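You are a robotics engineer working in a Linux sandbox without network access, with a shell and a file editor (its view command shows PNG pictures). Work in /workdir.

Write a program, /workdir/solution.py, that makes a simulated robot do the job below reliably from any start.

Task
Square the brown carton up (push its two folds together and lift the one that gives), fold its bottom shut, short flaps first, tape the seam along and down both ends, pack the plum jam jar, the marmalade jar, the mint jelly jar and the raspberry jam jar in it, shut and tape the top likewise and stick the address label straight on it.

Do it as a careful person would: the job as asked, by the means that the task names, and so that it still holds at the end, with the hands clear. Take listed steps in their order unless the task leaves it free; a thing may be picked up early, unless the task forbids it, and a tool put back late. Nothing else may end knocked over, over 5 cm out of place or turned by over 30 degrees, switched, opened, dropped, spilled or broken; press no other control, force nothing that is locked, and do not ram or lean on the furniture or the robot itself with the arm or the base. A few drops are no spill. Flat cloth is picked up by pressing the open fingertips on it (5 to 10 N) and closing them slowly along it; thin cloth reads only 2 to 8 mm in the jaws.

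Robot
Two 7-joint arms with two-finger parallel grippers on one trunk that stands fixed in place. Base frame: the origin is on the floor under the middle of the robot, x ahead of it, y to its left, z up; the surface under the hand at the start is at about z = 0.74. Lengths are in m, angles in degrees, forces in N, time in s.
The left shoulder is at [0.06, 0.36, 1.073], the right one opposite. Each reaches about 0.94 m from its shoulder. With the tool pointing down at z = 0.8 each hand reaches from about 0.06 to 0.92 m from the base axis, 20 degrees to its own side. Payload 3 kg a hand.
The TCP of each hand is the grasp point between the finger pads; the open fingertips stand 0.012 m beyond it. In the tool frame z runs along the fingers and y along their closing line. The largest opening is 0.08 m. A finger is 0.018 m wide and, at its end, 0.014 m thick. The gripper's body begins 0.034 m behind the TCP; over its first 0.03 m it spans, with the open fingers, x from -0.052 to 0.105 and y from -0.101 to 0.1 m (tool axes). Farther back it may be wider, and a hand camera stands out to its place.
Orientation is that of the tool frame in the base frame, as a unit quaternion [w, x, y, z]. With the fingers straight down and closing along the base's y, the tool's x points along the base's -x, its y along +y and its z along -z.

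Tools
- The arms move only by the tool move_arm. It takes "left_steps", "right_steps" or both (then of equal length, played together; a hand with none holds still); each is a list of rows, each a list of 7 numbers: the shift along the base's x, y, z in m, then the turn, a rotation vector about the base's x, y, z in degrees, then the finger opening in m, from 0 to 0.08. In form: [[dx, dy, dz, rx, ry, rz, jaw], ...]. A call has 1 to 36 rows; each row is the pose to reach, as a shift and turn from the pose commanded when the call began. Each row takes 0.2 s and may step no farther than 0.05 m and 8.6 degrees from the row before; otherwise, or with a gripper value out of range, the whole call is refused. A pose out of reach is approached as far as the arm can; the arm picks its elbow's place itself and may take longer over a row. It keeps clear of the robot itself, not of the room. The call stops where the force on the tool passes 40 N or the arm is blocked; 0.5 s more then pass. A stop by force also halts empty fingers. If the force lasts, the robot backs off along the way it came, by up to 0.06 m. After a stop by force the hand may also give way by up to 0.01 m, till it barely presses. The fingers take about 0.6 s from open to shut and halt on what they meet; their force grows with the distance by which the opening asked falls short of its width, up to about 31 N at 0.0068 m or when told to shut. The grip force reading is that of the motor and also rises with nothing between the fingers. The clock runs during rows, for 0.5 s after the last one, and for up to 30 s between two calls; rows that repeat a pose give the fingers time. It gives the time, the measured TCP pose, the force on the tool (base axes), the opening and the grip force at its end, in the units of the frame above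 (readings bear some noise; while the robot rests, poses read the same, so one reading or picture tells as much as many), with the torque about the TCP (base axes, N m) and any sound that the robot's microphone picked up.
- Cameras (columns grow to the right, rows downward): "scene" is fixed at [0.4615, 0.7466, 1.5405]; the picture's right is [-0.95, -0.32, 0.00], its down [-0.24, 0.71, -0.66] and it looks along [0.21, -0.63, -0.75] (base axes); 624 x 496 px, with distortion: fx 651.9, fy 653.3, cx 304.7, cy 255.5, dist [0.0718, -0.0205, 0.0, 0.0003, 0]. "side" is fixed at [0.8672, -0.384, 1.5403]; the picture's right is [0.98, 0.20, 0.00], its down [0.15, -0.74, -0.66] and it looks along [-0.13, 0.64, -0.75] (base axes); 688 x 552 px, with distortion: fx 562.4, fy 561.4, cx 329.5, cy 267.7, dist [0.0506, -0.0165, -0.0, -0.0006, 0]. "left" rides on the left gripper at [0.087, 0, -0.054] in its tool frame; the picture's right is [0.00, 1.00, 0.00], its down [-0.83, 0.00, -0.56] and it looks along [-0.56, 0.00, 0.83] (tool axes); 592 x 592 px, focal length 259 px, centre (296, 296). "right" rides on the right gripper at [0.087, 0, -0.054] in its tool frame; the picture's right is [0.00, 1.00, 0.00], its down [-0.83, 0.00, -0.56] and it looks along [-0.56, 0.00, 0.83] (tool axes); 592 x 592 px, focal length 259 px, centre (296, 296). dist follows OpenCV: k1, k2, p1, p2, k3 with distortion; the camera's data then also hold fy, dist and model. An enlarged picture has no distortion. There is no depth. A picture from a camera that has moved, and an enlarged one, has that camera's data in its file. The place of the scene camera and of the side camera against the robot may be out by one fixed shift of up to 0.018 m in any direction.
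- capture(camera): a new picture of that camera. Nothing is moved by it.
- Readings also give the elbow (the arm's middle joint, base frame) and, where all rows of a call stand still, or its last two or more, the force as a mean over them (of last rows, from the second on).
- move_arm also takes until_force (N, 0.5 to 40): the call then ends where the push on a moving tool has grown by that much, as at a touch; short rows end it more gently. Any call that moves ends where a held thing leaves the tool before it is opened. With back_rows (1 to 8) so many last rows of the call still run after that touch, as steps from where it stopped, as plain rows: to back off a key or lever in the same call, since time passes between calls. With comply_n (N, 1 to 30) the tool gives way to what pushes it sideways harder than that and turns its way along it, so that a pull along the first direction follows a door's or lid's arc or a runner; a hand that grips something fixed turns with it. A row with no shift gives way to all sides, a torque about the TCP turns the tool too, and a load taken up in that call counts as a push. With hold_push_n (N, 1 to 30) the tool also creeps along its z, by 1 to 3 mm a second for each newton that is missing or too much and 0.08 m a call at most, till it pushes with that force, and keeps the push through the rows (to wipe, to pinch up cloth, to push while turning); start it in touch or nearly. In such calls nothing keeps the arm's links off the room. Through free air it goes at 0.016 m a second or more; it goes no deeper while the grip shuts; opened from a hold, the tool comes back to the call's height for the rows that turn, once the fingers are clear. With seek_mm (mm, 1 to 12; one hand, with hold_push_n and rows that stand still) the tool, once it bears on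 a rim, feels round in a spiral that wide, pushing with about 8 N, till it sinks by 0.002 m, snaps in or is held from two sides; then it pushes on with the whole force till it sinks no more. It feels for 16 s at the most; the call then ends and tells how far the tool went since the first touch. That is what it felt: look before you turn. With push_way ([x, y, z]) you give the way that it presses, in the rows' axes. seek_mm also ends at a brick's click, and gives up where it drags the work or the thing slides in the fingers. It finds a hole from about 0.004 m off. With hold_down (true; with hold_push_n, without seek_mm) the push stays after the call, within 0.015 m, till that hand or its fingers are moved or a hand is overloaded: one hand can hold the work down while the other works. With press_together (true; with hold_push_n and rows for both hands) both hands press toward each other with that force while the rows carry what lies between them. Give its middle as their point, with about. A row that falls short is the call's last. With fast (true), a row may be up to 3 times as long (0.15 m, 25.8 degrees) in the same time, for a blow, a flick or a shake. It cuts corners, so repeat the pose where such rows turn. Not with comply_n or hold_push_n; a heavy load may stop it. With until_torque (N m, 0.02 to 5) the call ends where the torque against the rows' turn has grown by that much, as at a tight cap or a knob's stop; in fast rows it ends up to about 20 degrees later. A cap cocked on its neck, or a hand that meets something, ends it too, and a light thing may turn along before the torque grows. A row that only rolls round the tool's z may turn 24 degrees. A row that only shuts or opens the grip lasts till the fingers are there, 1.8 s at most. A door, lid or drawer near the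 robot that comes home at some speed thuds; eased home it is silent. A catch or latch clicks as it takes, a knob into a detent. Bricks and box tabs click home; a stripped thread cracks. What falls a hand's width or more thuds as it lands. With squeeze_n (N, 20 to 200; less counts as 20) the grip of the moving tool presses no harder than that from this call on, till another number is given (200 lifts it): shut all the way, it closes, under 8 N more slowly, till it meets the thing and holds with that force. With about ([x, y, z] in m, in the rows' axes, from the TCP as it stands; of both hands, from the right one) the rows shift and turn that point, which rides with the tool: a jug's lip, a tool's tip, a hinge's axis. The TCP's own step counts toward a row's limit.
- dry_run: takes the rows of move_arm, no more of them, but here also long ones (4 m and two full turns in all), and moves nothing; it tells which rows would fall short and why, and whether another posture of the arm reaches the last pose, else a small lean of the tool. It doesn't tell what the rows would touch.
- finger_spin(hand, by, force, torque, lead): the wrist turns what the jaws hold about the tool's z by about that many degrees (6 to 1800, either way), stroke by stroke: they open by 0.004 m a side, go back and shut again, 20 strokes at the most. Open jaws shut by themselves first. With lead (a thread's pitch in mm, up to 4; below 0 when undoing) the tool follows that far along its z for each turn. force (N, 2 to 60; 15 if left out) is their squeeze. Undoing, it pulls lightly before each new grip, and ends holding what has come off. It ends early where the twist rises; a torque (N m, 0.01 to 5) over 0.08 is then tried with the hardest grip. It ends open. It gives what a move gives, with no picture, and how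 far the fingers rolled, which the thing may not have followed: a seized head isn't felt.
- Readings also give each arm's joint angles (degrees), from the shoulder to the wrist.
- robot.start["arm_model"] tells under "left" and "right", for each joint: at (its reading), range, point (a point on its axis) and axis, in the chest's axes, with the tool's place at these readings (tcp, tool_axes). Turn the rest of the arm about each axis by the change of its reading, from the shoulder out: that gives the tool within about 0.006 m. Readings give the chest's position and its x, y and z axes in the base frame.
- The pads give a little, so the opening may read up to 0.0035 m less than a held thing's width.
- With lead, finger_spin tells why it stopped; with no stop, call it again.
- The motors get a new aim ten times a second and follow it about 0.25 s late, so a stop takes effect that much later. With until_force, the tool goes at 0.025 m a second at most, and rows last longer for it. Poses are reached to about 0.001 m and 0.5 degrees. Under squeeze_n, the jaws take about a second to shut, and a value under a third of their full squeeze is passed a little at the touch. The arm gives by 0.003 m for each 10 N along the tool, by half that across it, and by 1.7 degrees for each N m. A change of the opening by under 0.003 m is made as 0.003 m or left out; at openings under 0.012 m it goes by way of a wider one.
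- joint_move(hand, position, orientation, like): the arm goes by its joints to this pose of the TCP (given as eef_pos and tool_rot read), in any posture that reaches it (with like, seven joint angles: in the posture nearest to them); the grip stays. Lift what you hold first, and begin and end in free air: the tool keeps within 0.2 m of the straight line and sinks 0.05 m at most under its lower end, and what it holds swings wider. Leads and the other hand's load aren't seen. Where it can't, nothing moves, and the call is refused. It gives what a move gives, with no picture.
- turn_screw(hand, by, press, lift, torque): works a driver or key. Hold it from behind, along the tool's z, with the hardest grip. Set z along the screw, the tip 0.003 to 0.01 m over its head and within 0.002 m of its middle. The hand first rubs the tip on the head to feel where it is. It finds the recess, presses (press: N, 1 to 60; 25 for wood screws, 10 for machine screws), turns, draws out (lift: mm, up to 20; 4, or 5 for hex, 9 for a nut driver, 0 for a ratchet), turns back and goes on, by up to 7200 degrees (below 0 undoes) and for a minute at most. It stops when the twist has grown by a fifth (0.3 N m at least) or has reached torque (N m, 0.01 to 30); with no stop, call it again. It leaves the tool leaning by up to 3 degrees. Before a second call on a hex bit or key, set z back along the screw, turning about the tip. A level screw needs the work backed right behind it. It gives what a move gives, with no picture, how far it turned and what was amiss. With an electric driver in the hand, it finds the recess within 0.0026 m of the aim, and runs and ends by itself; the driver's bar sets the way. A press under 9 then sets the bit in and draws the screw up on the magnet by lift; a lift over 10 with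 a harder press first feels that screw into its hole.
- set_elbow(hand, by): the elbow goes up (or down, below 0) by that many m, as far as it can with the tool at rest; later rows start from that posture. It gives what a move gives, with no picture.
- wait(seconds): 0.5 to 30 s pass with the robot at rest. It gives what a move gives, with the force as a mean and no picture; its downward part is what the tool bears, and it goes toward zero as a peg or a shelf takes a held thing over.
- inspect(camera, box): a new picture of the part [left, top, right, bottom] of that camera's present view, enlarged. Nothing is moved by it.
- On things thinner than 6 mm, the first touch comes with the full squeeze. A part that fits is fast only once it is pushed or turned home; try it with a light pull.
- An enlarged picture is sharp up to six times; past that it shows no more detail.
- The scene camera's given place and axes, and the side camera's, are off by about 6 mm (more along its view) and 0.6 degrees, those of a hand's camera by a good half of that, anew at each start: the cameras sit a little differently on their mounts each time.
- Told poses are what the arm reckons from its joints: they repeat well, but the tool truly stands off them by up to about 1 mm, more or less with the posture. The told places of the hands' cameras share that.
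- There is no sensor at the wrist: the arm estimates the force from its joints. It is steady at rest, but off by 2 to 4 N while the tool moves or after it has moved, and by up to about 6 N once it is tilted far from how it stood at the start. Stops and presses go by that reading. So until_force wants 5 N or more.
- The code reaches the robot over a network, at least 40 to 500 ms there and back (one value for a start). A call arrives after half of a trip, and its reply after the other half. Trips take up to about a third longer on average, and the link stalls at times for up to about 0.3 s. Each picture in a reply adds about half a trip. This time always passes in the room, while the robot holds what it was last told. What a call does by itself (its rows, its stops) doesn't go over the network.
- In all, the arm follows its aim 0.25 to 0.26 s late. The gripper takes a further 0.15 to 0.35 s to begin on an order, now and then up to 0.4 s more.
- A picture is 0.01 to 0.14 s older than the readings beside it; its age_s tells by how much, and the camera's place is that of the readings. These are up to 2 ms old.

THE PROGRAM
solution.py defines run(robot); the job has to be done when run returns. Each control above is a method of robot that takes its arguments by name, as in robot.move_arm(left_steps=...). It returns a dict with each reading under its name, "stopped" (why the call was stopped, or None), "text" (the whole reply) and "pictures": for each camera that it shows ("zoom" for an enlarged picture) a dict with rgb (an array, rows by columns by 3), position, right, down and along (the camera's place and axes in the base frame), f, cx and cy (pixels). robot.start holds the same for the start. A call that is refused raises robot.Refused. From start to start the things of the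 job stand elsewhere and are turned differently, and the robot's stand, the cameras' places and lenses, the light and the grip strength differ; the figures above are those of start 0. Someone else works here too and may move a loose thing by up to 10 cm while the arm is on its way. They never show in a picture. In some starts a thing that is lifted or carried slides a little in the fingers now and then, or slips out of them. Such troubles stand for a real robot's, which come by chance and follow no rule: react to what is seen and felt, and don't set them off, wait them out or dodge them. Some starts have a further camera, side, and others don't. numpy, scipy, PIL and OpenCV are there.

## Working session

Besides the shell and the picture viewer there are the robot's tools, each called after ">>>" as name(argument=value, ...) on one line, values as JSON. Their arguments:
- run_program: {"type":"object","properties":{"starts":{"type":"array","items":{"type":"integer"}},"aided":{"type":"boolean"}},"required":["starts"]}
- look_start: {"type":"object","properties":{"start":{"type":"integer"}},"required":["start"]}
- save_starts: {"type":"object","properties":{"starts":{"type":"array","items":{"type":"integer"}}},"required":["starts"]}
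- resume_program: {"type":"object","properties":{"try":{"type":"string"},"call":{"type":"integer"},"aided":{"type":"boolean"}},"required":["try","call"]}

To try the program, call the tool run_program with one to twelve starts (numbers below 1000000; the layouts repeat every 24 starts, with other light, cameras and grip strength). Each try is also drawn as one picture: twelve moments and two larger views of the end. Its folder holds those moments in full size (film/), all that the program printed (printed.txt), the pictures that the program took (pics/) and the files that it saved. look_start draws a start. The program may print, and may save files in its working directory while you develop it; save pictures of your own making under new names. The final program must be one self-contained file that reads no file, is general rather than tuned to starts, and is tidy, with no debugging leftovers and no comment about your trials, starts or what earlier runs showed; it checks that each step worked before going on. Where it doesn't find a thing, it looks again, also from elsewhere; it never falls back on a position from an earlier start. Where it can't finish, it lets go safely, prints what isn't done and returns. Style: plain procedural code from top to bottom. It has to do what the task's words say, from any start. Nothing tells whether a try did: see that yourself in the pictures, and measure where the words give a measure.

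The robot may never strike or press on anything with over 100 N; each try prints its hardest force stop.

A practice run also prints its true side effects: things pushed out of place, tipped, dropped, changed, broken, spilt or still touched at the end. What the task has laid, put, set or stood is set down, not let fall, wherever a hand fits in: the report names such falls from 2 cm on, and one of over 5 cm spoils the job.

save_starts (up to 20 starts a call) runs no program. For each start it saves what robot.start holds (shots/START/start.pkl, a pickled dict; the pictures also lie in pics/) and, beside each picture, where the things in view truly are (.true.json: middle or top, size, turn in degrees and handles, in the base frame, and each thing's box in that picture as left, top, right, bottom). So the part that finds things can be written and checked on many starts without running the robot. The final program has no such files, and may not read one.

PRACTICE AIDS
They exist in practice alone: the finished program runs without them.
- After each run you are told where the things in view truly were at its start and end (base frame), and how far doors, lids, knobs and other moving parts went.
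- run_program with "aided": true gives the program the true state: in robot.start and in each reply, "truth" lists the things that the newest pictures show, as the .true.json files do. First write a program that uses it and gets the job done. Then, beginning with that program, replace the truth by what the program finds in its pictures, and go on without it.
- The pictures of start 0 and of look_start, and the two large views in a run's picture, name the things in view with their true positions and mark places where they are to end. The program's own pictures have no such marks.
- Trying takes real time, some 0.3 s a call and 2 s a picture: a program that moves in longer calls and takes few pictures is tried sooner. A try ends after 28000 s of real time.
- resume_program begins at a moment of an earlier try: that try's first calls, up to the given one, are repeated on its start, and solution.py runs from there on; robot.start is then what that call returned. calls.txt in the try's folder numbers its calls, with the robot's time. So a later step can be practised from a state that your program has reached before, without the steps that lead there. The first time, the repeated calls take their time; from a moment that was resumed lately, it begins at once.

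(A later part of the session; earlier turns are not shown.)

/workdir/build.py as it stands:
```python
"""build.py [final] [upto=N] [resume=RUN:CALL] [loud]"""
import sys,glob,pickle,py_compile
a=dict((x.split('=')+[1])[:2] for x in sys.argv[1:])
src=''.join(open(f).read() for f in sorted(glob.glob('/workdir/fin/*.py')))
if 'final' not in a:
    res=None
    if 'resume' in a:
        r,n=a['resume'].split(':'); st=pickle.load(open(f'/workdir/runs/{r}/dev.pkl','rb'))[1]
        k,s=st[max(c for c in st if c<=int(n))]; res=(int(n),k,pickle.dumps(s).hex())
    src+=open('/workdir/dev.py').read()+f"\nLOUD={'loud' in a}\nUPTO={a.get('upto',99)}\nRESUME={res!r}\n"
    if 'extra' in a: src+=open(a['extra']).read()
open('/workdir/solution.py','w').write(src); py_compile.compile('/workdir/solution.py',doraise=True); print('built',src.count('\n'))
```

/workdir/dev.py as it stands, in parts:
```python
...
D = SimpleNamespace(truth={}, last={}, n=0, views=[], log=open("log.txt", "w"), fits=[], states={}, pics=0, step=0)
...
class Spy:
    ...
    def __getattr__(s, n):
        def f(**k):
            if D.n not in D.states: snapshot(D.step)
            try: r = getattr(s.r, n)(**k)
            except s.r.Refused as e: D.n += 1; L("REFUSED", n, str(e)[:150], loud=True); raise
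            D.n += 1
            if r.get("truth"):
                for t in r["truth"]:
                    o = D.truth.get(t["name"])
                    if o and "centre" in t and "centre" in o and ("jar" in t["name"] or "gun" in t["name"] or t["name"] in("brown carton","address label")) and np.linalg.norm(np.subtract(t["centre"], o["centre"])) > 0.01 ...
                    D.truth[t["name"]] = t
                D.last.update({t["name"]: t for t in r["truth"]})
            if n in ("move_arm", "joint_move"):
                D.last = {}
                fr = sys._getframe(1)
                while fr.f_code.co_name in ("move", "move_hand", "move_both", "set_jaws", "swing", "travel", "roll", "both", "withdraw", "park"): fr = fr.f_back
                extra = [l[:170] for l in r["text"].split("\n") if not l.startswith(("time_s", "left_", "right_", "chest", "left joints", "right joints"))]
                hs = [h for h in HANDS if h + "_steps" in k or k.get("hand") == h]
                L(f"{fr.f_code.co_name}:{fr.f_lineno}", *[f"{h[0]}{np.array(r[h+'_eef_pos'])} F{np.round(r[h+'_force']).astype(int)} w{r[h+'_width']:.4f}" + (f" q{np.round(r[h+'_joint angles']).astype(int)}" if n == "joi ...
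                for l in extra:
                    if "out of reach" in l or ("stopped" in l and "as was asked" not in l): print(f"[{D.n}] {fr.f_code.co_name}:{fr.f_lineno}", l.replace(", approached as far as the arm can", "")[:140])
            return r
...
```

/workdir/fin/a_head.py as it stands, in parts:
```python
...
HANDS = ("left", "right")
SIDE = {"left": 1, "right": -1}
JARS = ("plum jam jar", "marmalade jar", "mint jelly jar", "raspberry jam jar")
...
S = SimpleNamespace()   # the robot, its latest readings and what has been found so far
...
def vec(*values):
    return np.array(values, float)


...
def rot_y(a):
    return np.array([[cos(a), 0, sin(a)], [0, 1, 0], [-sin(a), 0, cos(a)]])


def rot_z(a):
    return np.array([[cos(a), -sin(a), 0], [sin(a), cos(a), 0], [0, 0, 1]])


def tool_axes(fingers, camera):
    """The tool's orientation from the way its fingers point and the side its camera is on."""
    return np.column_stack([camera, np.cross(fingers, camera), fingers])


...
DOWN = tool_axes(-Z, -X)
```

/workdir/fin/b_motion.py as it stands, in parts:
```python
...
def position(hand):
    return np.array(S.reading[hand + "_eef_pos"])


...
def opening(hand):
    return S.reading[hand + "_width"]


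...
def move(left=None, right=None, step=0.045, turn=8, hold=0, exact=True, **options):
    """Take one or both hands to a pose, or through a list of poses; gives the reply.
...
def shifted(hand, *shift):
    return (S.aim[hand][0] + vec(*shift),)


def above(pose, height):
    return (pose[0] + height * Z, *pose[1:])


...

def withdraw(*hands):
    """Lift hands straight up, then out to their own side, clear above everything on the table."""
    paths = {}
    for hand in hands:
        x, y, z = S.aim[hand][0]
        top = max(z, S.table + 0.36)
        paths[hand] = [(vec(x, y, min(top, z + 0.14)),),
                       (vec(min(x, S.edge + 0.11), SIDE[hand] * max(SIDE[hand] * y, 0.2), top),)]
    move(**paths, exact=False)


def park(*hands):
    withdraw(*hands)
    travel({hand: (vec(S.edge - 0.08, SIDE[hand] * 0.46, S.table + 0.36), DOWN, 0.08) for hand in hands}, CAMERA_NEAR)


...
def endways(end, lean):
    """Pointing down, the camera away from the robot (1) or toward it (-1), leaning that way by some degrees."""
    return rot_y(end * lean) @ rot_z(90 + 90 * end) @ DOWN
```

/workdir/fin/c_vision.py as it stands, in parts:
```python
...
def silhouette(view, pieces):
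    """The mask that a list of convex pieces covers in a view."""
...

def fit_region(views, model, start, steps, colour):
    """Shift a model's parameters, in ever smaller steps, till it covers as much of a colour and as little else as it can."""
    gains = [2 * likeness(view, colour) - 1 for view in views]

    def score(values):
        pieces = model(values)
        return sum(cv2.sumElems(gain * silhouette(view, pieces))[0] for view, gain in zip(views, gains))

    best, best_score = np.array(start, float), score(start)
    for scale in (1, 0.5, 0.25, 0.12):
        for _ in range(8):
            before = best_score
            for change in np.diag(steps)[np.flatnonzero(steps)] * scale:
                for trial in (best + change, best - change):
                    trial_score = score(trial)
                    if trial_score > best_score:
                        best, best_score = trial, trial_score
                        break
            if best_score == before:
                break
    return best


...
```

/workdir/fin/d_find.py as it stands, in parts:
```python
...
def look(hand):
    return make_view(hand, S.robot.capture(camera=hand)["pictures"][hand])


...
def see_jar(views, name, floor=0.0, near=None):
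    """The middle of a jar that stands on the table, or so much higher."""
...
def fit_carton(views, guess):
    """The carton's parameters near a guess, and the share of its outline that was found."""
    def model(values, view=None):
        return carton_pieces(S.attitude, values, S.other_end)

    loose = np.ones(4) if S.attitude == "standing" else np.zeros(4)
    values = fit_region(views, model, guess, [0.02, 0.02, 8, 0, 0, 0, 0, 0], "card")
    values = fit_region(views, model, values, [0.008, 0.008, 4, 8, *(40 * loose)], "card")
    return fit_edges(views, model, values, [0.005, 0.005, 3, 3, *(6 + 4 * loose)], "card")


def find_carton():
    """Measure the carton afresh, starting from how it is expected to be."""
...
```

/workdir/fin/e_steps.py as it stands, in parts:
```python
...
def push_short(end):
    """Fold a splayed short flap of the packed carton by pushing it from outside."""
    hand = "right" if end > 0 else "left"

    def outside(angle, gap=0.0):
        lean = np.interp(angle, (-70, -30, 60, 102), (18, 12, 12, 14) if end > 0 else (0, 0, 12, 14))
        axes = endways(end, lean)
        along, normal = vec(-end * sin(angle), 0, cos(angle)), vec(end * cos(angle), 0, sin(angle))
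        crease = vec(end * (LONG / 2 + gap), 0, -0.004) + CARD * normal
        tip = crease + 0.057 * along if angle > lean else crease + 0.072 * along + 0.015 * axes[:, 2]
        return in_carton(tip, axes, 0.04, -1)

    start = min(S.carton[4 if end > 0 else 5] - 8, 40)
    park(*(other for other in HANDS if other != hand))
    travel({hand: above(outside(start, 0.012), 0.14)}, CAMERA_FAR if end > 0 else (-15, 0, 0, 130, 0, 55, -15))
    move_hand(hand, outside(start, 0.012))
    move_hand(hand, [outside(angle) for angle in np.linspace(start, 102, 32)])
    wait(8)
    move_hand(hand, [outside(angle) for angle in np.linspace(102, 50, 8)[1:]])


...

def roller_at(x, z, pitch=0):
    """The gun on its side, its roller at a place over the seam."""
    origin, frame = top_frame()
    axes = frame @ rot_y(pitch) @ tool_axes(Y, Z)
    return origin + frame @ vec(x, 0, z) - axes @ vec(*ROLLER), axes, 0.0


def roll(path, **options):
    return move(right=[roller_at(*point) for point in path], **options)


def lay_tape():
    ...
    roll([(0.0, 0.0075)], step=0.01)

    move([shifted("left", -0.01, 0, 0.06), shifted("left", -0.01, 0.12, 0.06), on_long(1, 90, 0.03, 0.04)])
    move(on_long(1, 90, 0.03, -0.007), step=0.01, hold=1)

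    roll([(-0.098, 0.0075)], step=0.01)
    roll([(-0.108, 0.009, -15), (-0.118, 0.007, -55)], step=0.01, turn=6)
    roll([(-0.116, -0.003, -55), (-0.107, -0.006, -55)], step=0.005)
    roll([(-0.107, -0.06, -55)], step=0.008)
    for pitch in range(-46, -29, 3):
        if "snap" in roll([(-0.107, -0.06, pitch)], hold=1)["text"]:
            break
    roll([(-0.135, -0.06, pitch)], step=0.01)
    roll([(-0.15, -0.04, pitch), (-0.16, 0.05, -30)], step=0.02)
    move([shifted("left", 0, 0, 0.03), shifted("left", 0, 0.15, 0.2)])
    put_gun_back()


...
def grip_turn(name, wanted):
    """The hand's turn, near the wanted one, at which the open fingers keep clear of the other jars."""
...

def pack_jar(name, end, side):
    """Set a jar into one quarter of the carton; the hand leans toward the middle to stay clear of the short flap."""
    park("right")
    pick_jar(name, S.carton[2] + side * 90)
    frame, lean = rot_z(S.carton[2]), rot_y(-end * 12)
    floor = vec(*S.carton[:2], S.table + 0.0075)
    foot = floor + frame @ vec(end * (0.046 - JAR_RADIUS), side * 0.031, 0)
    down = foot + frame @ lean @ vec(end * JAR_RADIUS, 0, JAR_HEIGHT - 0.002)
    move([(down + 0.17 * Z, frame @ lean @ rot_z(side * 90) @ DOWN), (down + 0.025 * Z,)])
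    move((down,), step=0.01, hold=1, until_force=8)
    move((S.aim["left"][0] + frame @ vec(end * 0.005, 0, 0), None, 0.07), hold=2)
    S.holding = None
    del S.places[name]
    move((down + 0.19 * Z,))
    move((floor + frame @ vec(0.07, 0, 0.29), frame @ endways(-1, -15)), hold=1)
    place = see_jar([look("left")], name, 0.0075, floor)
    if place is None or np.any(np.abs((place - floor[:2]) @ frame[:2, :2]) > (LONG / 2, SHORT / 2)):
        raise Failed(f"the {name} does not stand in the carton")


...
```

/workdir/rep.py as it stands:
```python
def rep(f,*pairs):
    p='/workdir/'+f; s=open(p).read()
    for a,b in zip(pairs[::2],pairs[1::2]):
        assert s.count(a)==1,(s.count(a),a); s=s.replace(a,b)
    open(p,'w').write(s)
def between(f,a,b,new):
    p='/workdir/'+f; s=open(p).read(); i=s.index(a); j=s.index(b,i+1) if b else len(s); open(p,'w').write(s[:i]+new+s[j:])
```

View /workdir/v/a.png

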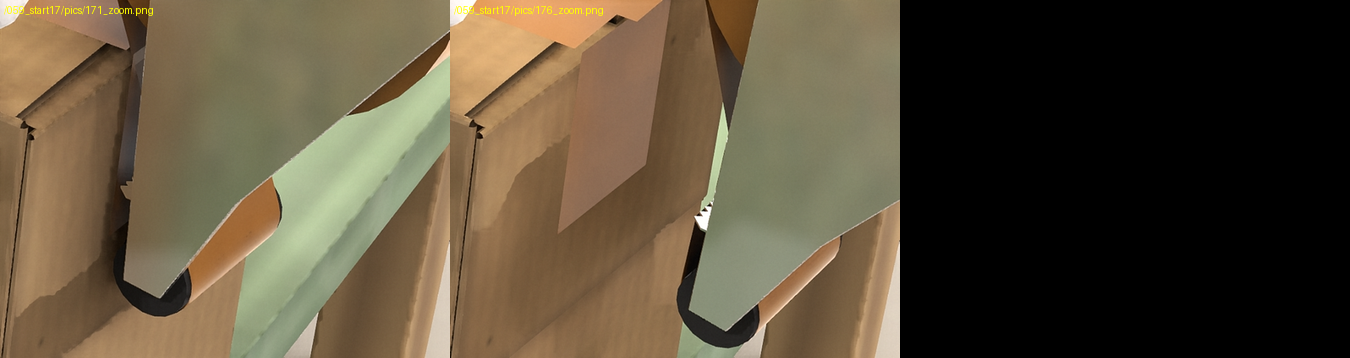

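```bash
cd /workdir
python3 - <<'E'
from rep import *
rep('fin/c_vision.py','''def fit_region(views, model, start, steps, colour):
    """Shift a model's parameters, in ever smaller steps, till it covers as much of a colour and as little else as it can."""
''','''def fit_region(views, model, start, steps, colour, cost=0.0):
    """Shift a model's parameters, in ever smaller steps, till it covers as much of a colour and as little else as it can.

    cost: the pixels that a parameter has to gain for each unit that it moves.
    """
''','''        return sum(cv2.sumElems(gain * silhouette(view, pieces))[0] for view, gain in zip(views, gains))
''','''        covered = sum(cv2.sumElems(gain * silhouette(view, pieces))[0] for view, gain in zip(views, gains))
        return covered - np.sum(cost * np.abs(values - start))
''','best, best_score = np.array(start, float), score(start)','''best = start = np.array(start, float)
    best_score = score(start)''')
rep('fin/d_find.py','[0.008, 0.008, 4, 8, *(40 * loose)], "card")','[0.008, 0.008, 4, 8, *(40 * loose)], "card", vec(0, 0, 0, 0, 4, 4, 4, 4))')
between('fin/b_motion.py','def withdraw','def park','''def withdraw(*hands):
    """Lift hands straight up, then out to their own side, clear above everything on the table."""
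    lifted, aside = {}, {}
    for hand in hands:
        x, y, z = S.aim[hand][0]
        top = max(z, S.table + 0.36)
        lifted[hand] = (vec(x, y, min(top, z + 0.14)),)
        aside[hand] = (vec(min(x, S.edge + 0.11), SIDE[hand] * max(SIDE[hand] * y, 0.2), top),)
    for poses in (lifted, aside):
        if any(np.linalg.norm(poses[hand][0] - S.aim[hand][0]) > 0.02 for hand in hands):
            move(**poses, exact=False)


''')
rep('fin/e_steps.py','above(outside(start, 0.012), 0.14)','above(outside(start, 0.012), 0.07)',
'''def roller_at(x, z, pitch=0):''','''def roller_at(x, z, pitch=0, yaw=0):''','axes = frame @ rot_y(pitch) @ tool_axes(Y, Z)','axes = frame @ rot_z(yaw) @ rot_y(pitch) @ tool_axes(Y, Z)',
'''    roll([(-0.107, -0.06, -55)], step=0.008)
    for pitch in range(-46, -29, 3):
        if "snap" in roll([(-0.107, -0.06, pitch)], hold=1)["text"]:
            break
    roll([(-0.135, -0.06, pitch)], step=0.01)
    roll([(-0.15, -0.04, pitch), (-0.16, 0.05, -30)], step=0.02)
''','''    roll([(-0.107, -0.053, -55)], step=0.008)
    for pitch, yaw in ((-47, 4), (-43, 4), (-39, 4), (-47, 8), (-43, 8), (-39, 8), (-47, 0)):    # rock the blade onto the tape
        if "snap" in roll([(-0.107, -0.053, pitch, yaw)], hold=1)["text"]:
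            break
    roll([(-0.135, -0.053, pitch)], step=0.01)
    roll([(-0.15, -0.04, pitch), (-0.16, 0.07, -30)], step=0.02)
''','''    move((floor + frame @ vec(0.07, 0, 0.29), frame @ endways(-1, -15)), hold=1)
    place = see_jar([look("left")], name, 0.0075, floor)
''','''    place = see_jar(find_carton(), name, 0.0075, floor)
''','''            pack_jar(name, end, side)
            find_carton()
''','''            pack_jar(name, end, side)
''')
E
python3 build.py resume=055_start17:109
```

```text
built 1390
```

>>> resume_program(try="055_start17", call=109, aided=true)

```text
start 17: the program ran to its end; ended at 319 s after 29 calls; force stops 0; side effects: jp carton on the floor; picture: runs/060_start17/film.png
truly, at the start (base frame, m): brown carton middle [0.74, 0.12, 0.742], turned -90.0 degrees; plum jam jar middle [0.615, 0.32, 0.773], turned -100.0 degrees; brown carton inside top [0.698, 0.12, 0.813], turned -90.0 degrees; marmalade jar middle [0.615, 0.405, 0.773], turned -88.0 degrees; mint jelly jar middle [0.7, 0.32, 0.773], turned -76.0 degrees; raspberry jam jar middle [0.7, 0.405, 0.773], turned -64.0 degrees; address label middle [0.808, 0.37, 0.815], turned -90.0 degrees; brown carton back bottom flap middle [0.656, -0.02, 0.751], turned to 0.0 degrees (shut 90.0, open 0.0); brown carton right bottom flap middle [0.66, -0.05, 0.744], turned to -0.0 degrees (shut 90.0, open 0.0); brown carton back wall middle [0.74, -0.02, 0.751], turned to 178.0 degrees (shut 90.0, open 0.0); brown carton front bottom flap middle [0.656, 0.12, 0.742], turned to 0.0 degrees (shut 90.0, open 0.0); brown carton back top flap middle [0.824, -0.02, 0.751], turned to 0.0 degrees (shut 90.0, open 0.0); brown carton left bottom flap middle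 [0.66, 0.15, 0.748], turned to 0.0 degrees (shut 90.0, open 0.0); brown carton left wall middle [0.74, 0.15, 0.748], turned to 2.0 degrees (shut 90.0, open 0.0); brown carton front top flap middle [0.824, 0.12, 0.742], turned to 0.0 degrees (shut 90.0, open 0.0); brown carton left top flap middle [0.82, 0.15, 0.748], turned to 0.0 degrees (shut 90.0, open 0.0)
truly, at the end (base frame, m): brown carton middle [0.354, 0.179, 0.103], turned -104.0 degrees; plum jam jar middle [0.615, 0.32, 0.773], turned -100.0 degrees; brown carton inside top [0.296, 0.119, 0.104], turned -104.0 degrees; marmalade jar middle [0.615, 0.405, 0.773], turned -88.0 degrees; mint jelly jar middle [0.7, 0.32, 0.773], turned -76.0 degrees; raspberry jam jar middle [0.7, 0.405, 0.773], turned -64.0 degrees; address label middle [0.808, 0.37, 0.815], turned -90.0 degrees; red tape gun middle [0.797, -0.103, 0.789], turned 145.0 degrees; label feeder middle [0.841, 0.37, 0.777], turned -90.0 degrees; drying rod middle [0.8, -0.557, 0.756], turned -90.0 degrees
truly, parts that move: brown carton back bottom flap turns from 90 (shut) to 0 (open) degrees: 0 at the start, -89.4 to 90.3 on the way, 90.3 at the end; brown carton right bottom flap turns from 90 (shut) to 0 (open) degrees: -0 at the start, -0 to 90 on the way, 90 at the end; brown carton back wall turns from 90 (shut) to 0 (open) degrees: 178 at the start, 45.8 to 178 on the way, 92.7 at the end; brown carton front bottom flap turns from 90 (shut) to 0 (open) degrees: 0 at the start, -89.3 to 90.3 on the way, 90.3 at the end; brown carton back top flap turns from 90 (shut) to 0 (open) degrees: 0 at the start, -1.7 to 1.9 on the way, 0.5 at the end; brown carton left bottom flap turns from 90 (shut) to 0 (open) degrees: 0 at the start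, 0 to 112.2 on the way, 90 at the end; brown carton left wall turns from 90 (shut) to 0 (open) degrees: 2 at the start, 2 to 134.2 on the way, 87.3 at the end; brown carton front top flap turns from 90 (shut) to 0 (open) degrees: 0 at the start, -0.4 to 3.8 on the way, 0.3 at the end
[130] lay_tape:1038 stopped in row 12 (right hand): the held thing left the tool; the commanded pose is now the measured one
Stopped while taping the bottom: stopped in row 12 (right hand): the held thing left the tool; the commanded pose is now the measured one. Not done: taping the bottom, turning the carton over, packing the jars, folding the top shut, taping the top, sticking the label on
[138 319s] END
```

```bash
cd /workdir && cat > lg.sh <<'E'
#!/bin/bash
# lg.sh [run number] [from] [to] : log lines of a run without 'moved'
R=$(ls -d /workdir/runs/${1}* | sort -V | tail -1); echo $R
awk -F'[][ ]' -v a=${2:-0} -v b=${3:-99999} '$2>=a && $2<=b' $R/log.txt | grep -v "   moved" | sed 's/, approached as far as the arm can//' | cut -c1-${W:-200}
E
chmod +x lg.sh; ./lg.sh "" | grep -E "=====|FIT|LABEL|snap|thud|runs"
```

```text
/workdir/runs/060_start17
[109 255s] ===== taping the bottom
[127 292s] lay_tape:1034 l[0.651 0.104 0.966] F[-2  0  0] w0.0596 heard: thud
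```

```bash
cd /workdir && cut -c1-230 runs/060_start17/log.txt | sed -n 1,60p
```

```text
[109 255s] ===== taping the bottom
[110 255s] lay_tape:1020 r[ 0.646 -0.2    1.101] F[0 1 1] w0.0796
[111 256s] lay_tape:1020 r[ 0.456 -0.461  1.101] F[-1 -2  0] w0.0796
[112 259s] lay_tape:1021 l[0.592 0.085 1.052] F[-1  0 -1] w0.0796 q[118  14 -90 134  -5  14  31]
[113 263s] lay_tape:1022 l[0.592 0.055 1.012] F[0 0 1] w0.0497
[114 264s] lay_tape:1023 l[0.592 0.054 0.924] F[-1  0 14] w0.0292
[115 267s] pick_gun:979 r[ 0.698 -0.308  0.919] F[ 0 -1 -2] w0.0596
[116 270s] GUN [ 0.774 -0.27  10.171] [31.9 10.2] 10.0
[117 270s] pick_gun:984 r[ 0.7   -0.311  0.77 ] F[-3  0 -1] w0.0596
[118 272s] pick_gun:985 r[ 0.7   -0.311  0.77 ] F[0 1 2] w0.0220
[119 274s]    moved red tape gun [0.743, -0.287, 0.769] 10.0 -> [0.743, -0.287, 0.798] 10.0 0
[119 274s] pick_gun:988 r[ 0.7   -0.312  0.799] F[ 0  0 -4] w0.0220
[120 275s]    moved red tape gun [0.743, -0.287, 0.798] 10.0 -> [0.743, -0.287, 1.018] 10.0 0
[120 275s] pick_gun:989 r[ 0.7   -0.312  1.019] F[ 0  0 -5] w0.0220
[121 276s]    moved red tape gun [0.743, -0.287, 1.018] 10.0 -> [0.833, 0.033, 1.127] 55.0 90
[121 276s] lay_tape:1027 r[0.815 0.034 1.174] F[ 0  0 -4] w0.0220
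[122 282s]    moved red tape gun [0.833, 0.033, 1.127] 55.0 -> [0.832, 0.033, 0.993] -139.0 90
[122 282s] lay_tape:1028 r[0.815 0.034 1.04 ] F[ 0 -1 -5] w0.0220
[123 284s]    moved red tape gun [0.832, 0.033, 0.993] -139.0 -> [0.806, 0.037, 0.894] -7.0 90
[123 284s] lay_tape:1029 r[0.787 0.036 1.041] F[2 0 2] w0.0220
[124 285s]    moved red tape gun [0.806, 0.037, 0.894] -7.0 -> [0.809, 0.036, 0.947] -18.0 90
[124 285s] lay_tape:1030 r[0.788 0.037 1.094] F[ 4  0 -5] w0.0220
[125 287s] lay_tape:1031 r[0.769 0.037 1.102] F[ 3  1 -4] w0.0227
[126 290s]    moved red tape gun [0.8, 0.036, 0.957] -10.0 -> [0.765, 0.038, 0.971] -7.0 89
[126 290s] lay_tape:1032 r[0.681 0.046 1.102] F[ 2  0 -3] w0.0245
[127 292s]    moved brown carton [0.656, 0.121, 0.859] 175.0 -> [0.354, 0.179, 0.103] -104.0 90
[127 292s]    moved red tape gun [0.765, 0.038, 0.971] -7.0 -> [0.704, 0.045, 0.941] -20.0 89
[127 292s] lay_tape:1034 l[0.651 0.104 0.966] F[-2  0  0] w0.0596 heard: thud
[128 296s] lay_tape:1035 l[0.651 0.104 0.918] F[-1  1  0] w0.0596
[129 298s]    moved red tape gun [0.704, 0.045, 0.941] -20.0 -> [0.606, 0.054, 0.941] -20.0 89
[129 298s] lay_tape:1037 r[0.583 0.056 1.101] F[ 0 -1 -5] w0.0220
[130 301s]    moved red tape gun [0.606, 0.054, 0.941] -20.0 -> [0.73, -0.051, 0.803] 143.0 85
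[130 301s] lay_tape:1038 r[0.478 0.066 1.086] F[ 0  1 -1] w0.0000 stopped in row 12 (right hand): the held thing left the tool; the commanded pose is now the measured one
[131 304s]    moved red tape gun [0.73, -0.051, 0.803] 143.0 -> [0.797, -0.103, 0.789] 145.0 90
[131 304s] let_go:1268 l[0.651 0.105 1.059] F[0 0 0] w0.0596
[132 305s] let_go:1268 l[0.646 0.2   1.1  ] F[0 0 0] w0.0596
[133 306s] put_gun_back:996 r[ 0.7   -0.311  0.789] F[ 0  0 -1] w0.0000
[134 312s] put_gun_back:997 r[ 0.7   -0.311  0.769] F[ 0 -1  0] w0.0000
[135 313s] put_gun_back:998 r[ 0.7   -0.311  0.769] F[ 0 -2  0] w0.0603
[136 315s] put_gun_back:1000 r[ 0.7   -0.311  0.969] F[-2  2 -1] w0.0603
[137 316s] let_go:1271 l[0.646 0.199 1.1  ] F[0 0 2] w0.0596 r[ 0.7   -0.311  1.1  ] F[-3  3 -1] w0.0603
[138 318s] let_go:1271 l[0.646 0.2   1.1  ] F[1 0 0] w0.0596 r[ 0.646 -0.311  1.1  ] F[ 1  1 -2] w0.0603
[138 319s] END
```

View /workdir/runs/060_start17/film.png

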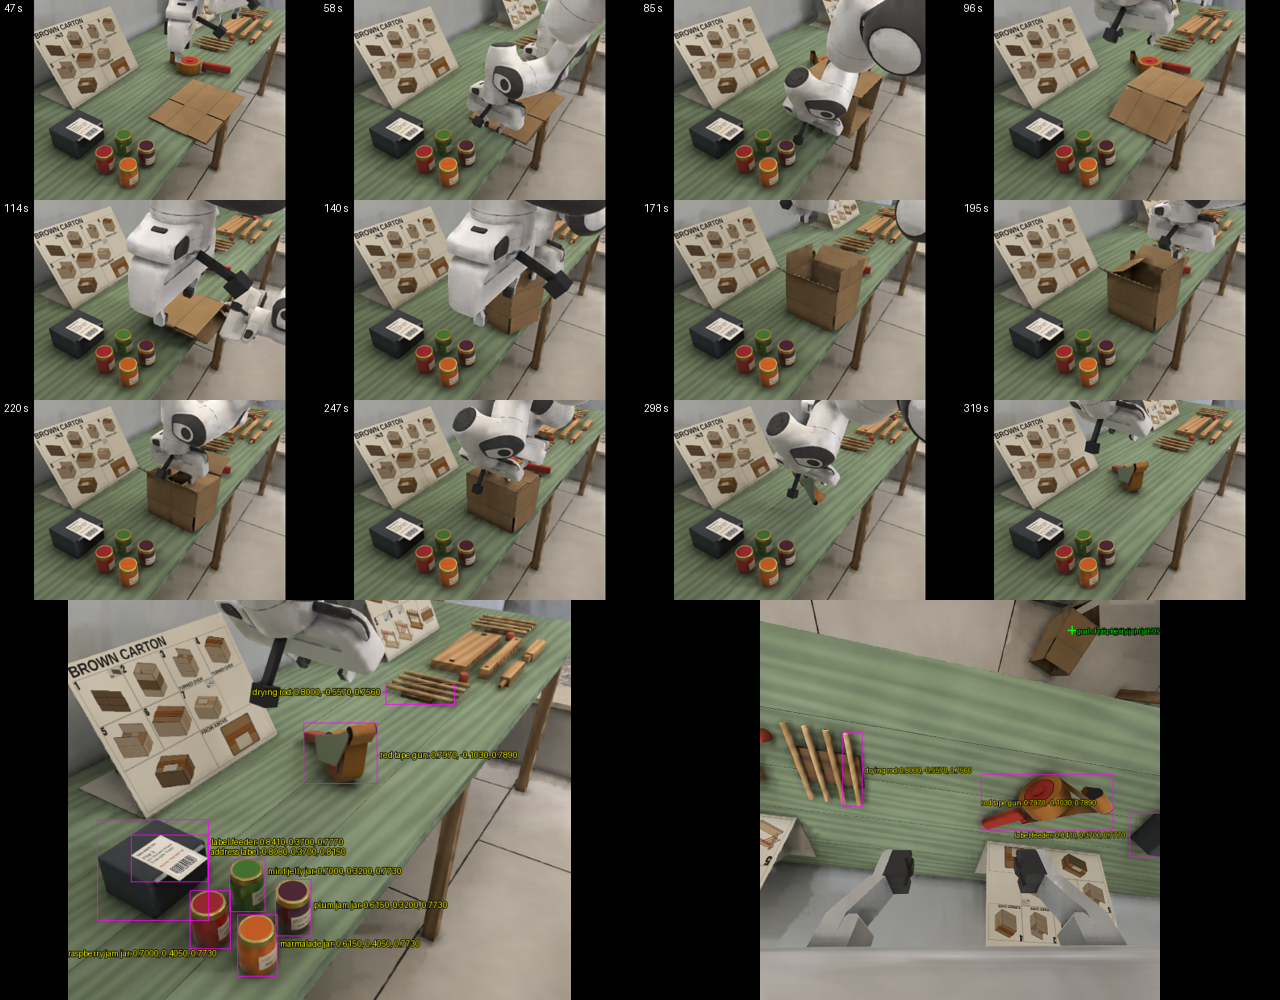

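```bash
cd /workdir
cat > x2.py <<'E'
def experiment():
    rng = np.random.default_rng(0)
    park(*HANDS); look("left"); look("right")
    def inhand(hand, name):
        t = D.last.get(name)
        return None if t is None else np.r_[(np.array(t["centre"]) - position(hand)) * 1000, t["yaw"], t["tilt"]]
    for lift in range(14):
        g = D.truth["red tape gun"]
        jars = [n for n in JARS if D.truth[n]["tilt"] < 5 and D.truth[n]["centre"][2] > 0.76]
        if g["tilt"] > 5 or not jars or g["centre"][2] < 0.7: print("stop", g, jars); break
        jn = jars[lift % len(jars)]
        S.places = {n: np.array(D.truth[n]["centre"][:2]) for n in JARS}
        jp = vec(*S.places[jn], 0.805); JR = rot_z(grip_turn(jn, 0)) @ DOWN
        gp = vec(*g["centre"][:2], 0.769) + rot_z(g["yaw"]) @ vec(-0.045, -0.0165, 0); GR = rot_z(g["yaw"]) @ DOWN
        move([(jp + 0.15 * Z, JR, 0.07), (jp,)], [(gp + 0.15 * Z, GR, 0.06), (gp,)], exact=False)
        move((None, None, 0), (None, None, 0), hold=3)
        ref = {"left": inhand("left", jn), "right": inhand("right", "red tape gun")}; t0 = S.reading["time_s"]
        names = {"left": jn, "right": "red tape gun"}
        path = [(0, 0, 0.05), (0, 0, 0.12)] + [(-0.02, 0.08 * (k % 2), 0.12) for k in range(1, 11)] + [(0, 0, 0.12), (0, 0, 0.02), (0, 0, 0)]
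        for k, d in enumerate(path):
            d = vec(*d); stop = ""
            try: move((jp + d * (1, -1, 1),), (gp + d,), step=0.02)
            except Failed as e: stop = str(e)[:70]
            for h in HANDS:
                now = inhand(h, names[h])
                if now is not None and ref[h] is not None and np.abs(now - ref[h]).max() > 2.5:
                    print(lift, k, f"t={S.reading['time_s']:.0f} dt={S.reading['time_s']-t0:.1f}", names[h], (now - ref[h]).round(0), "w", opening(h), "F", S.reading[h + "_force"], S.reading[h + "_finger_force"], stop)
                    ref[h] = now if opening(h) > 0.005 else None
        move((None, None, 0.07), (None, None, 0.06), hold=2)
        move(shifted("left", 0, 0, 0.2), shifted("right", 0, 0, 0.2), exact=False)
    print("lifts", lift + 1)
E
python3 build.py extra=x2.py
```

```text
built 1421
```

>>> run_program(starts=[17], aided=true)

```text
start 17: the program ran to its end; ended at 405 s after 271 calls; force stops 0; side effects: none; picture: runs/061_start17/film.png
truly, at the start (base frame, m): brown carton middle [0.74, 0.12, 0.742], turned -90.0 degrees; plum jam jar middle [0.615, 0.32, 0.773], turned -100.0 degrees; brown carton inside top [0.698, 0.12, 0.813], turned -90.0 degrees; marmalade jar middle [0.615, 0.405, 0.773], turned -88.0 degrees; mint jelly jar middle [0.7, 0.32, 0.773], turned -76.0 degrees; raspberry jam jar middle [0.7, 0.405, 0.773], turned -64.0 degrees; address label middle [0.808, 0.37, 0.815], turned -90.0 degrees; brown carton back bottom flap middle [0.656, -0.02, 0.751], turned to 0.0 degrees (shut 90.0, open 0.0); brown carton right bottom flap middle [0.66, -0.05, 0.744], turned to -0.0 degrees (shut 90.0, open 0.0); brown carton back wall middle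 [0.74, -0.02, 0.751], turned to 178.0 degrees (shut 90.0, open 0.0); brown carton front bottom flap middle [0.656, 0.12, 0.742], turned to 0.0 degrees (shut 90.0, open 0.0); brown carton back top flap middle [0.824, -0.02, 0.751], turned to 0.0 degrees (shut 90.0, open 0.0); brown carton left bottom flap middle [0.66, 0.15, 0.748], turned to 0.0 degrees (shut 90.0, open 0.0); brown carton left wall middle [0.74, 0.15, 0.748], turned to 2.0 degrees (shut 90.0, open 0.0); brown carton front top flap middle [0.824, 0.12, 0.742], turned to 0.0 degrees (shut 90.0, open 0.0); brown carton left top flap middle [0.82, 0.15, 0.748], turned to 0.0 degrees (shut 90.0, open 0.0)
truly, at the end (base frame, m): brown carton middle [0.74, 0.12, 0.742], turned -90.0 degrees; plum jam jar middle [0.616, 0.32, 0.773], turned -102.0 degrees; brown carton inside top [0.698, 0.12, 0.813], turned -90.0 degrees; marmalade jar middle [0.616, 0.405, 0.773], turned -86.0 degrees; mint jelly jar middle [0.7, 0.32, 0.773], turned -76.0 degrees; raspberry jam jar middle [0.703, 0.406, 0.773], turned -67.0 degrees; address label middle [0.808, 0.37, 0.815], turned -90.0 degrees; red tape gun middle [0.748, -0.282, 0.769], turned 10.0 degrees; label feeder middle [0.841, 0.37, 0.777], turned -90.0 degrees; brown carton right wall middle [0.74, -0.05, 0.744], turned to 2.0 degrees (shut 90.0, open 0.0); drying rod middle [0.8, -0.557, 0.756], turned -90.0 degrees; brown carton right bottom flap middle [0.66, -0.05, 0.744], turned to -0.0 degrees (shut 90.0, open 0.0); brown carton right top flap middle [0.82, -0.05, 0.744], turned to -0.0 degrees (shut 90.0, open 0.0); brown carton back wall middle [0.74, -0.02, 0.751], turned to 178.0 degrees (shut 90.0, open 0.0); brown carton back bottom flap middle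 [0.656, -0.02, 0.751], turned to 0.0 degrees (shut 90.0, open 0.0); brown carton left bottom flap middle [0.66, 0.15, 0.748], turned to 0.0 degrees (shut 90.0, open 0.0)
truly, parts that move: brown carton back bottom flap turns from 90 (shut) to 0 (open) degrees: 0 at the start, 0 to 0 on the way, 0 at the end; brown carton right bottom flap turns from 90 (shut) to 0 (open) degrees: -0 at the start, -0 to -0 on the way, -0 at the end; brown carton back wall turns from 90 (shut) to 0 (open) degrees: 178 at the start, 178 to 178 on the way, 178 at the end; brown carton front bottom flap turns from 90 (shut) to 0 (open) degrees: 0 at the start, 0 to 0 on the way, 0 at the end; brown carton back top flap turns from 90 (shut) to 0 (open) degrees: 0 at the start, 0 to 0 on the way, 0 at the end; brown carton left bottom flap turns from 90 (shut) to 0 (open) degrees: 0 at the start, 0 to 0 on the way, 0 at the end; brown carton left wall turns from 90 (shut) to 0 (open) degrees: 2 at the start, 2 to 2 on the way, 2 at the end; brown carton front top flap turns from 90 (shut) to 0 (open) degrees: 0 at the start, 0 to 0 on the way, 0 at the end
lifts 14
[271 405s] END
```

```bash
cd /workdir && python3 - <<'E'
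import re,numpy as np
L=open('runs/061_start17/log.txt').read().split('\n')
mv={};rows=[]
for l in L:
    m=re.match(r'\[(\d+) (\d+)s\]\s+moved (.*?) \[.*?\] \S+ -> (\[.*?\]) (\S+) (\S+)',l)
    if m: mv.setdefault(int(m[1]),{})[m[3]]=(np.array(eval(m[4])),float(m[5]),float(m[6])); continue
    m=re.match(r'\[(\d+) (\d+)s\] experiment:\d+ l\[(.*?)\] F\[(.*?)\] w(\S+) r\[(.*?)\] F\[(.*?)\] w(\S+)(.*)',l)
    if m:
        n=int(m[1]); P={'l':np.array(m[3].split(),float),'r':np.array(m[6].split(),float)}
        for k,(c,y,t) in mv.get(n,{}).items():
            h='r' if 'gun' in k else 'l'
            rows.append((k,n,int(m[2]),np.r_[(c-P[h])*1000,y,t],m[5] if h=='l' else m[8]))
last={}
cnt=0
for k,n,t,v,w in rows:
    cnt+=1
    if k in last and n-last[k][0]<=2 and np.abs(v-last[k][1]).max()>2.5: print(k,n,t,(v-last[k][1]).round(0),w)
    last[k]=(n,v)
print(cnt,'samples'); print([l[:160] for l in L if 'stopped' in l or 'heard' in l][:10])
E
```

```text
raspberry jam jar 225 336 [ 0.  0. -4.  0.  0.] 0.0490
420 samples
[]
```

```bash
cd /workdir && python3 - <<'E'
from rep import *
rep('dev.py','''            if n in ("move_arm", "joint_move"):
                D.last = {}
''','''            if n in ("move_arm", "joint_move"):
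                D.last = {t["name"]: t for t in r.get("truth") or []}
''')
E
python3 build.py resume=055_start17:109 upto=4; diff <(sed -n '/^def lay_tape/,/^def tape_seam/p' solution.py) <(sed -n '/^def lay_tape/,/^def tape_seam/p' runs/060_start17/solution.py) && echo same; sed -n 118,126p runs/055_start17/calls.txt | cut -c1-200; sed -n 118,126p runs/060_start17/calls.txt | cut -c1-200
```

```text
built 1390
same
118 274.2 s move_arm
119 275.4 s move_arm
120 277.0 s move_arm
121 282.6 s move_arm
122 284.1 s move_arm
123 285.7 s move_arm
124 287.7 s move_arm
125 290.0 s move_arm
126 292.4 s move_arm
118 273.8 s move_arm
119 274.9 s move_arm
120 276.5 s move_arm
121 282.1 s move_arm
122 283.7 s move_arm
123 285.3 s move_arm
124 287.3 s move_arm
125 289.5 s move_arm
126 291.9 s move_arm
```

>>> resume_program(try="055_start17", call=109, aided=true)

```text
start 17: the program crashed; ended at 285 s after 15 calls; force stops 1, the hardest at 111 N; side effects: jp gun is still touched; picture: runs/062_start17/film.png
truly, at the start (base frame, m): brown carton middle [0.74, 0.12, 0.742], turned -90.0 degrees; plum jam jar middle [0.615, 0.32, 0.773], turned -100.0 degrees; brown carton inside top [0.698, 0.12, 0.813], turned -90.0 degrees; marmalade jar middle [0.615, 0.405, 0.773], turned -88.0 degrees; mint jelly jar middle [0.7, 0.32, 0.773], turned -76.0 degrees; raspberry jam jar middle [0.7, 0.405, 0.773], turned -64.0 degrees; address label middle [0.808, 0.37, 0.815], turned -90.0 degrees; brown carton back bottom flap middle [0.656, -0.02, 0.751], turned to 0.0 degrees (shut 90.0, open 0.0); brown carton right bottom flap middle [0.66, -0.05, 0.744], turned to -0.0 degrees (shut 90.0, open 0.0); brown carton back wall middle [0.74, -0.02, 0.751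], turned to 178.0 degrees (shut 90.0, open 0.0); brown carton front bottom flap middle [0.656, 0.12, 0.742], turned to 0.0 degrees (shut 90.0, open 0.0); brown carton back top flap middle [0.824, -0.02, 0.751], turned to 0.0 degrees (shut 90.0, open 0.0); brown carton left bottom flap middle [0.66, 0.15, 0.748], turned to 0.0 degrees (shut 90.0, open 0.0); brown carton left wall middle [0.74, 0.15, 0.748], turned to 2.0 degrees (shut 90.0, open 0.0); brown carton front top flap middle [0.824, 0.12, 0.742], turned to 0.0 degrees (shut 90.0, open 0.0); brown carton left top flap middle [0.82, 0.15, 0.748], turned to 0.0 degrees (shut 90.0, open 0.0)
truly, at the end (base frame, m): brown carton middle [0.656, 0.121, 0.859], turned 175.0 degrees; plum jam jar middle [0.615, 0.32, 0.773], turned -100.0 degrees; marmalade jar middle [0.615, 0.405, 0.773], turned -88.0 degrees; mint jelly jar middle [0.7, 0.32, 0.773], turned -76.0 degrees; raspberry jam jar middle [0.7, 0.405, 0.773], turned -64.0 degrees; address label middle [0.808, 0.37, 0.815], turned -90.0 degrees; red tape gun middle [0.755, -0.297, 0.769], turned 15.0 degrees; brown carton front bottom flap middle [0.653, 0.093, 0.929], turned to 52.9 degrees (shut 90.0, open 0.0); brown carton right bottom flap middle [0.58, 0.055, 0.904], turned to 88.6 degrees (shut 90.0, open 0.0); brown carton back bottom flap middle [0.639, 0.007, 0.929], turned to 52.9 degrees (shut 90.0, open 0.0); drying rod middle [0.8, -0.557, 0.756], turned -90.0 degrees; brown carton left bottom flap middle [0.712, 0.045, 0.904], turned to 88.6 degrees (shut 90.0, open 0.0); brown carton right wall middle [0.545, 0.06, 0.859], turned to 87.5 degrees (shut 90.0, open 0.0); brown carton back wall middle [0.636, -0.021, 0.859], turned to 92.5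 degrees (shut 90.0, open 0.0); drying rod middle [0.8, -0.599, 0.756], turned -90.0 degrees; brown carton left wall middle [0.748, 0.04, 0.859], turned to 87.5 degrees (shut 90.0, open 0.0)
truly, parts that move: brown carton back bottom flap turns from 90 (shut) to 0 (open) degrees: 0 at the start, 0 to 90.3 on the way, 52.9 at the end; brown carton right bottom flap turns from 90 (shut) to 0 (open) degrees: -0 at the start, -0 to 90 on the way, 88.6 at the end; brown carton back wall turns from 90 (shut) to 0 (open) degrees: 178 at the start, 92.5 to 178 on the way, 92.5 at the end; brown carton front bottom flap turns from 90 (shut) to 0 (open) degrees: 0 at the start, 0 to 90.3 on the way, 52.9 at the end; brown carton back top flap turns from 90 (shut) to 0 (open) degrees: 0 at the start, 0 to 0.6 on the way, 0.4 at the end; brown carton left bottom flap turns from 90 (shut) to 0 (open) degrees: 0 at the start, 0 to 90 on the way, 88.6 at the end; brown carton left wall turns from 90 (shut) to 0 (open) degrees: 2 at the start, 2 to 87.5 on the way, 87.5 at the end; brown carton front top flap turns from 90 (shut) to 0 (open) degrees: 0 at the start, 0 to 0.5 on the way, 0.5 at the end
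[121] lay_tape:1027 stopped in row 4 (right hand): the held thing left the tool; the commanded pose is now the measured one
Stopped while taping the bottom: stopped in row 4 (right hand): the held thing left the tool; the commanded pose is now the measured one. Not done: taping the bottom
[124] put_gun_back:996 stopped in row 15 (right hand): the force on the tool passed its limit at 111 N (the readings are from after the stop); the commanded pose i
[124 285s] END
Traceback (most recent call last):
  File "solution.py", line 1299, in work
    step()
    ~~~~^^
  File "solution.py", line 1376, in g
    D.step = [n for n, _ in STEPS].index(name); snapshot(D.step); L("=====", name); f()
                                                                                    ~^^
  File "solution.py", line 1051, in tape_seam
    lay_tape()
    ~~~~~~~~^^
  File "solution.py", line 1027, in lay_tape
    move(right=[(vec(S.edge + 0.06, -0.22, S.table + 0.41), roller_at(0, 0)[1]), roller_at(0.135, 0.08)])
    ~~~~^^^^^^^^^^^^^^^^^^^^^^^^^^^^^^^^^^^^^^^^^^^^^^^^^^^^^^^^^^^^^^^^^^^^^^^^^^^^^^^^^^^^^^^^^^^^^^^^^
  File "solution.py", line 155, in move
    raise Failed(S.reading["stopped"])
<run_path>.Failed: stopped in row 4 (right hand): the held thing left the tool; the commanded pose is now the measured one

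During handling of the above exception, another exception occurred:

Traceback (most recent call last):
  File "solution.py", line 1379, in run
    try: experiment() if "experiment" in globals() else work(steps)
                                                        ~~~~^^^^^^^
  File "solution.py", line 1302, in work
    let_go()
    ~~~~~~^^
  File "solution.py", line 1269, in let_go
    put_gun_back()
    ~~~~~~~~~~~~^^
  File "solution.py", line 996, in put_gun_back
    move(right=[(vec(S.edge + 0.01, -0.22, S.table + 0.41),), gun_grip(0.2, 0), gun_grip(0.02, 0)])
    ~~~~^^^^^^^^^^^^^^^^^^^^^^^^^^^^^^^^^^^^^^^^^^^^^^^^^^^^^^^^^^^^^^^^^^^^^^^^^^^^^^^^^^^^^^^^^^^
  File "solution.py", line 155, in move
    raise Failed(S.reading["stopped"])
<run_path>.Failed: stopped in row 15 (right hand): the force on the tool passed its limit at 111 N (the readings are from after the stop); the commanded pose is now the measured one
```

```bash
cd /workdir && W=150 ./lg.sh "" 116 150
```

```text
/workdir/runs/062_start17
[116 270s] GUN [ 0.774 -0.27  10.189] [31.9 10.4] 10.0
[117 270s] pick_gun:984 r[ 0.7   -0.312  0.77 ] F[-3  0 -1] w0.0596
[118 272s] pick_gun:985 r[ 0.7   -0.311  0.77 ] F[-1  0 -1] w0.0220
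[119 274s] pick_gun:988 r[ 0.7   -0.311  0.799] F[-1  0 -4] w0.0220
[120 275s] pick_gun:989 r[ 0.7   -0.312  1.02 ] F[ 0  0 -4] w0.0220
[121 277s] lay_tape:1027 r[ 0.678 -0.292  1.047] F[-1  2  1] w0.0000 heard: thud stopped in row 4 (right hand): the held thing left the tool; the comm
[122 279s] let_go:1268 l[0.594 0.055 1.063] F[-2  0  0] w0.0295
[123 280s] let_go:1268 l[0.593 0.2   1.097] F[0 0 0] w0.0295
[124 281s] put_gun_back:996 r[ 0.699 -0.309  0.798] F[-3  2  1] w0.0000 stops so far: 1, the hardest at 111 N stopped in row 15 (right hand): the forc
[124 285s] END
```

```bash
cd /workdir
python3 - <<'E'
s=open('/workdir/x2.py').read()
s=s.replace('''path = [(0, 0, 0.05), (0, 0, 0.12)] + [(-0.02, 0.08 * (k % 2), 0.12) for k in range(1, 11)] + [(0, 0, 0.12), (0, 0, 0.02), (0, 0, 0)]''',
'''H = (0.09, 0.2)[lift % 2]
        path = [(0, 0, 0.05), (0, 0, H)] + [(-0.02, -0.04 * (k % 2), H) for k in range(1, 13)] + [(0, 0, H), (0, 0, 0.04), (0, 0, 0)]''')
s=s.replace('''            try: move((jp + d * (1, -1, 1),), (gp + d,), step=0.02)''','''            try: move(*[(p,) if opening(h) > 0.005 else None for h, p in (("left", jp + d * (1, -1, 1)), ("right", gp + d))], step=0.015)''')
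s=s.replace('''            d = vec(*d); stop = ""''','''            d = vec(*d); stop = ""
            if max(opening("left"), opening("right")) < 0.005: break''')
s=s.replace('move([(jp + 0.15 * Z, JR, 0.07), (jp,)], [(gp + 0.15 * Z, GR, 0.06), (gp,)], exact=False)','move((jp + 0.15 * Z, JR, 0.07), (gp + 0.15 * Z, GR, 0.06), exact=False); move((jp,), (gp,), step=0.015)')
s=s.replace('''move(shifted("left", 0, 0, 0.2), shifted("right", 0, 0, 0.2), exact=False)''','''move((jp + 0.22 * Z,), (gp + 0.22 * Z,), exact=False)''')
s=s.replace('range(14)','range(10)')
open('/workdir/x2.py','w').write(s)
E
python3 build.py resume=055_start17:109 extra=x2.py
```

```text
built 1423
```

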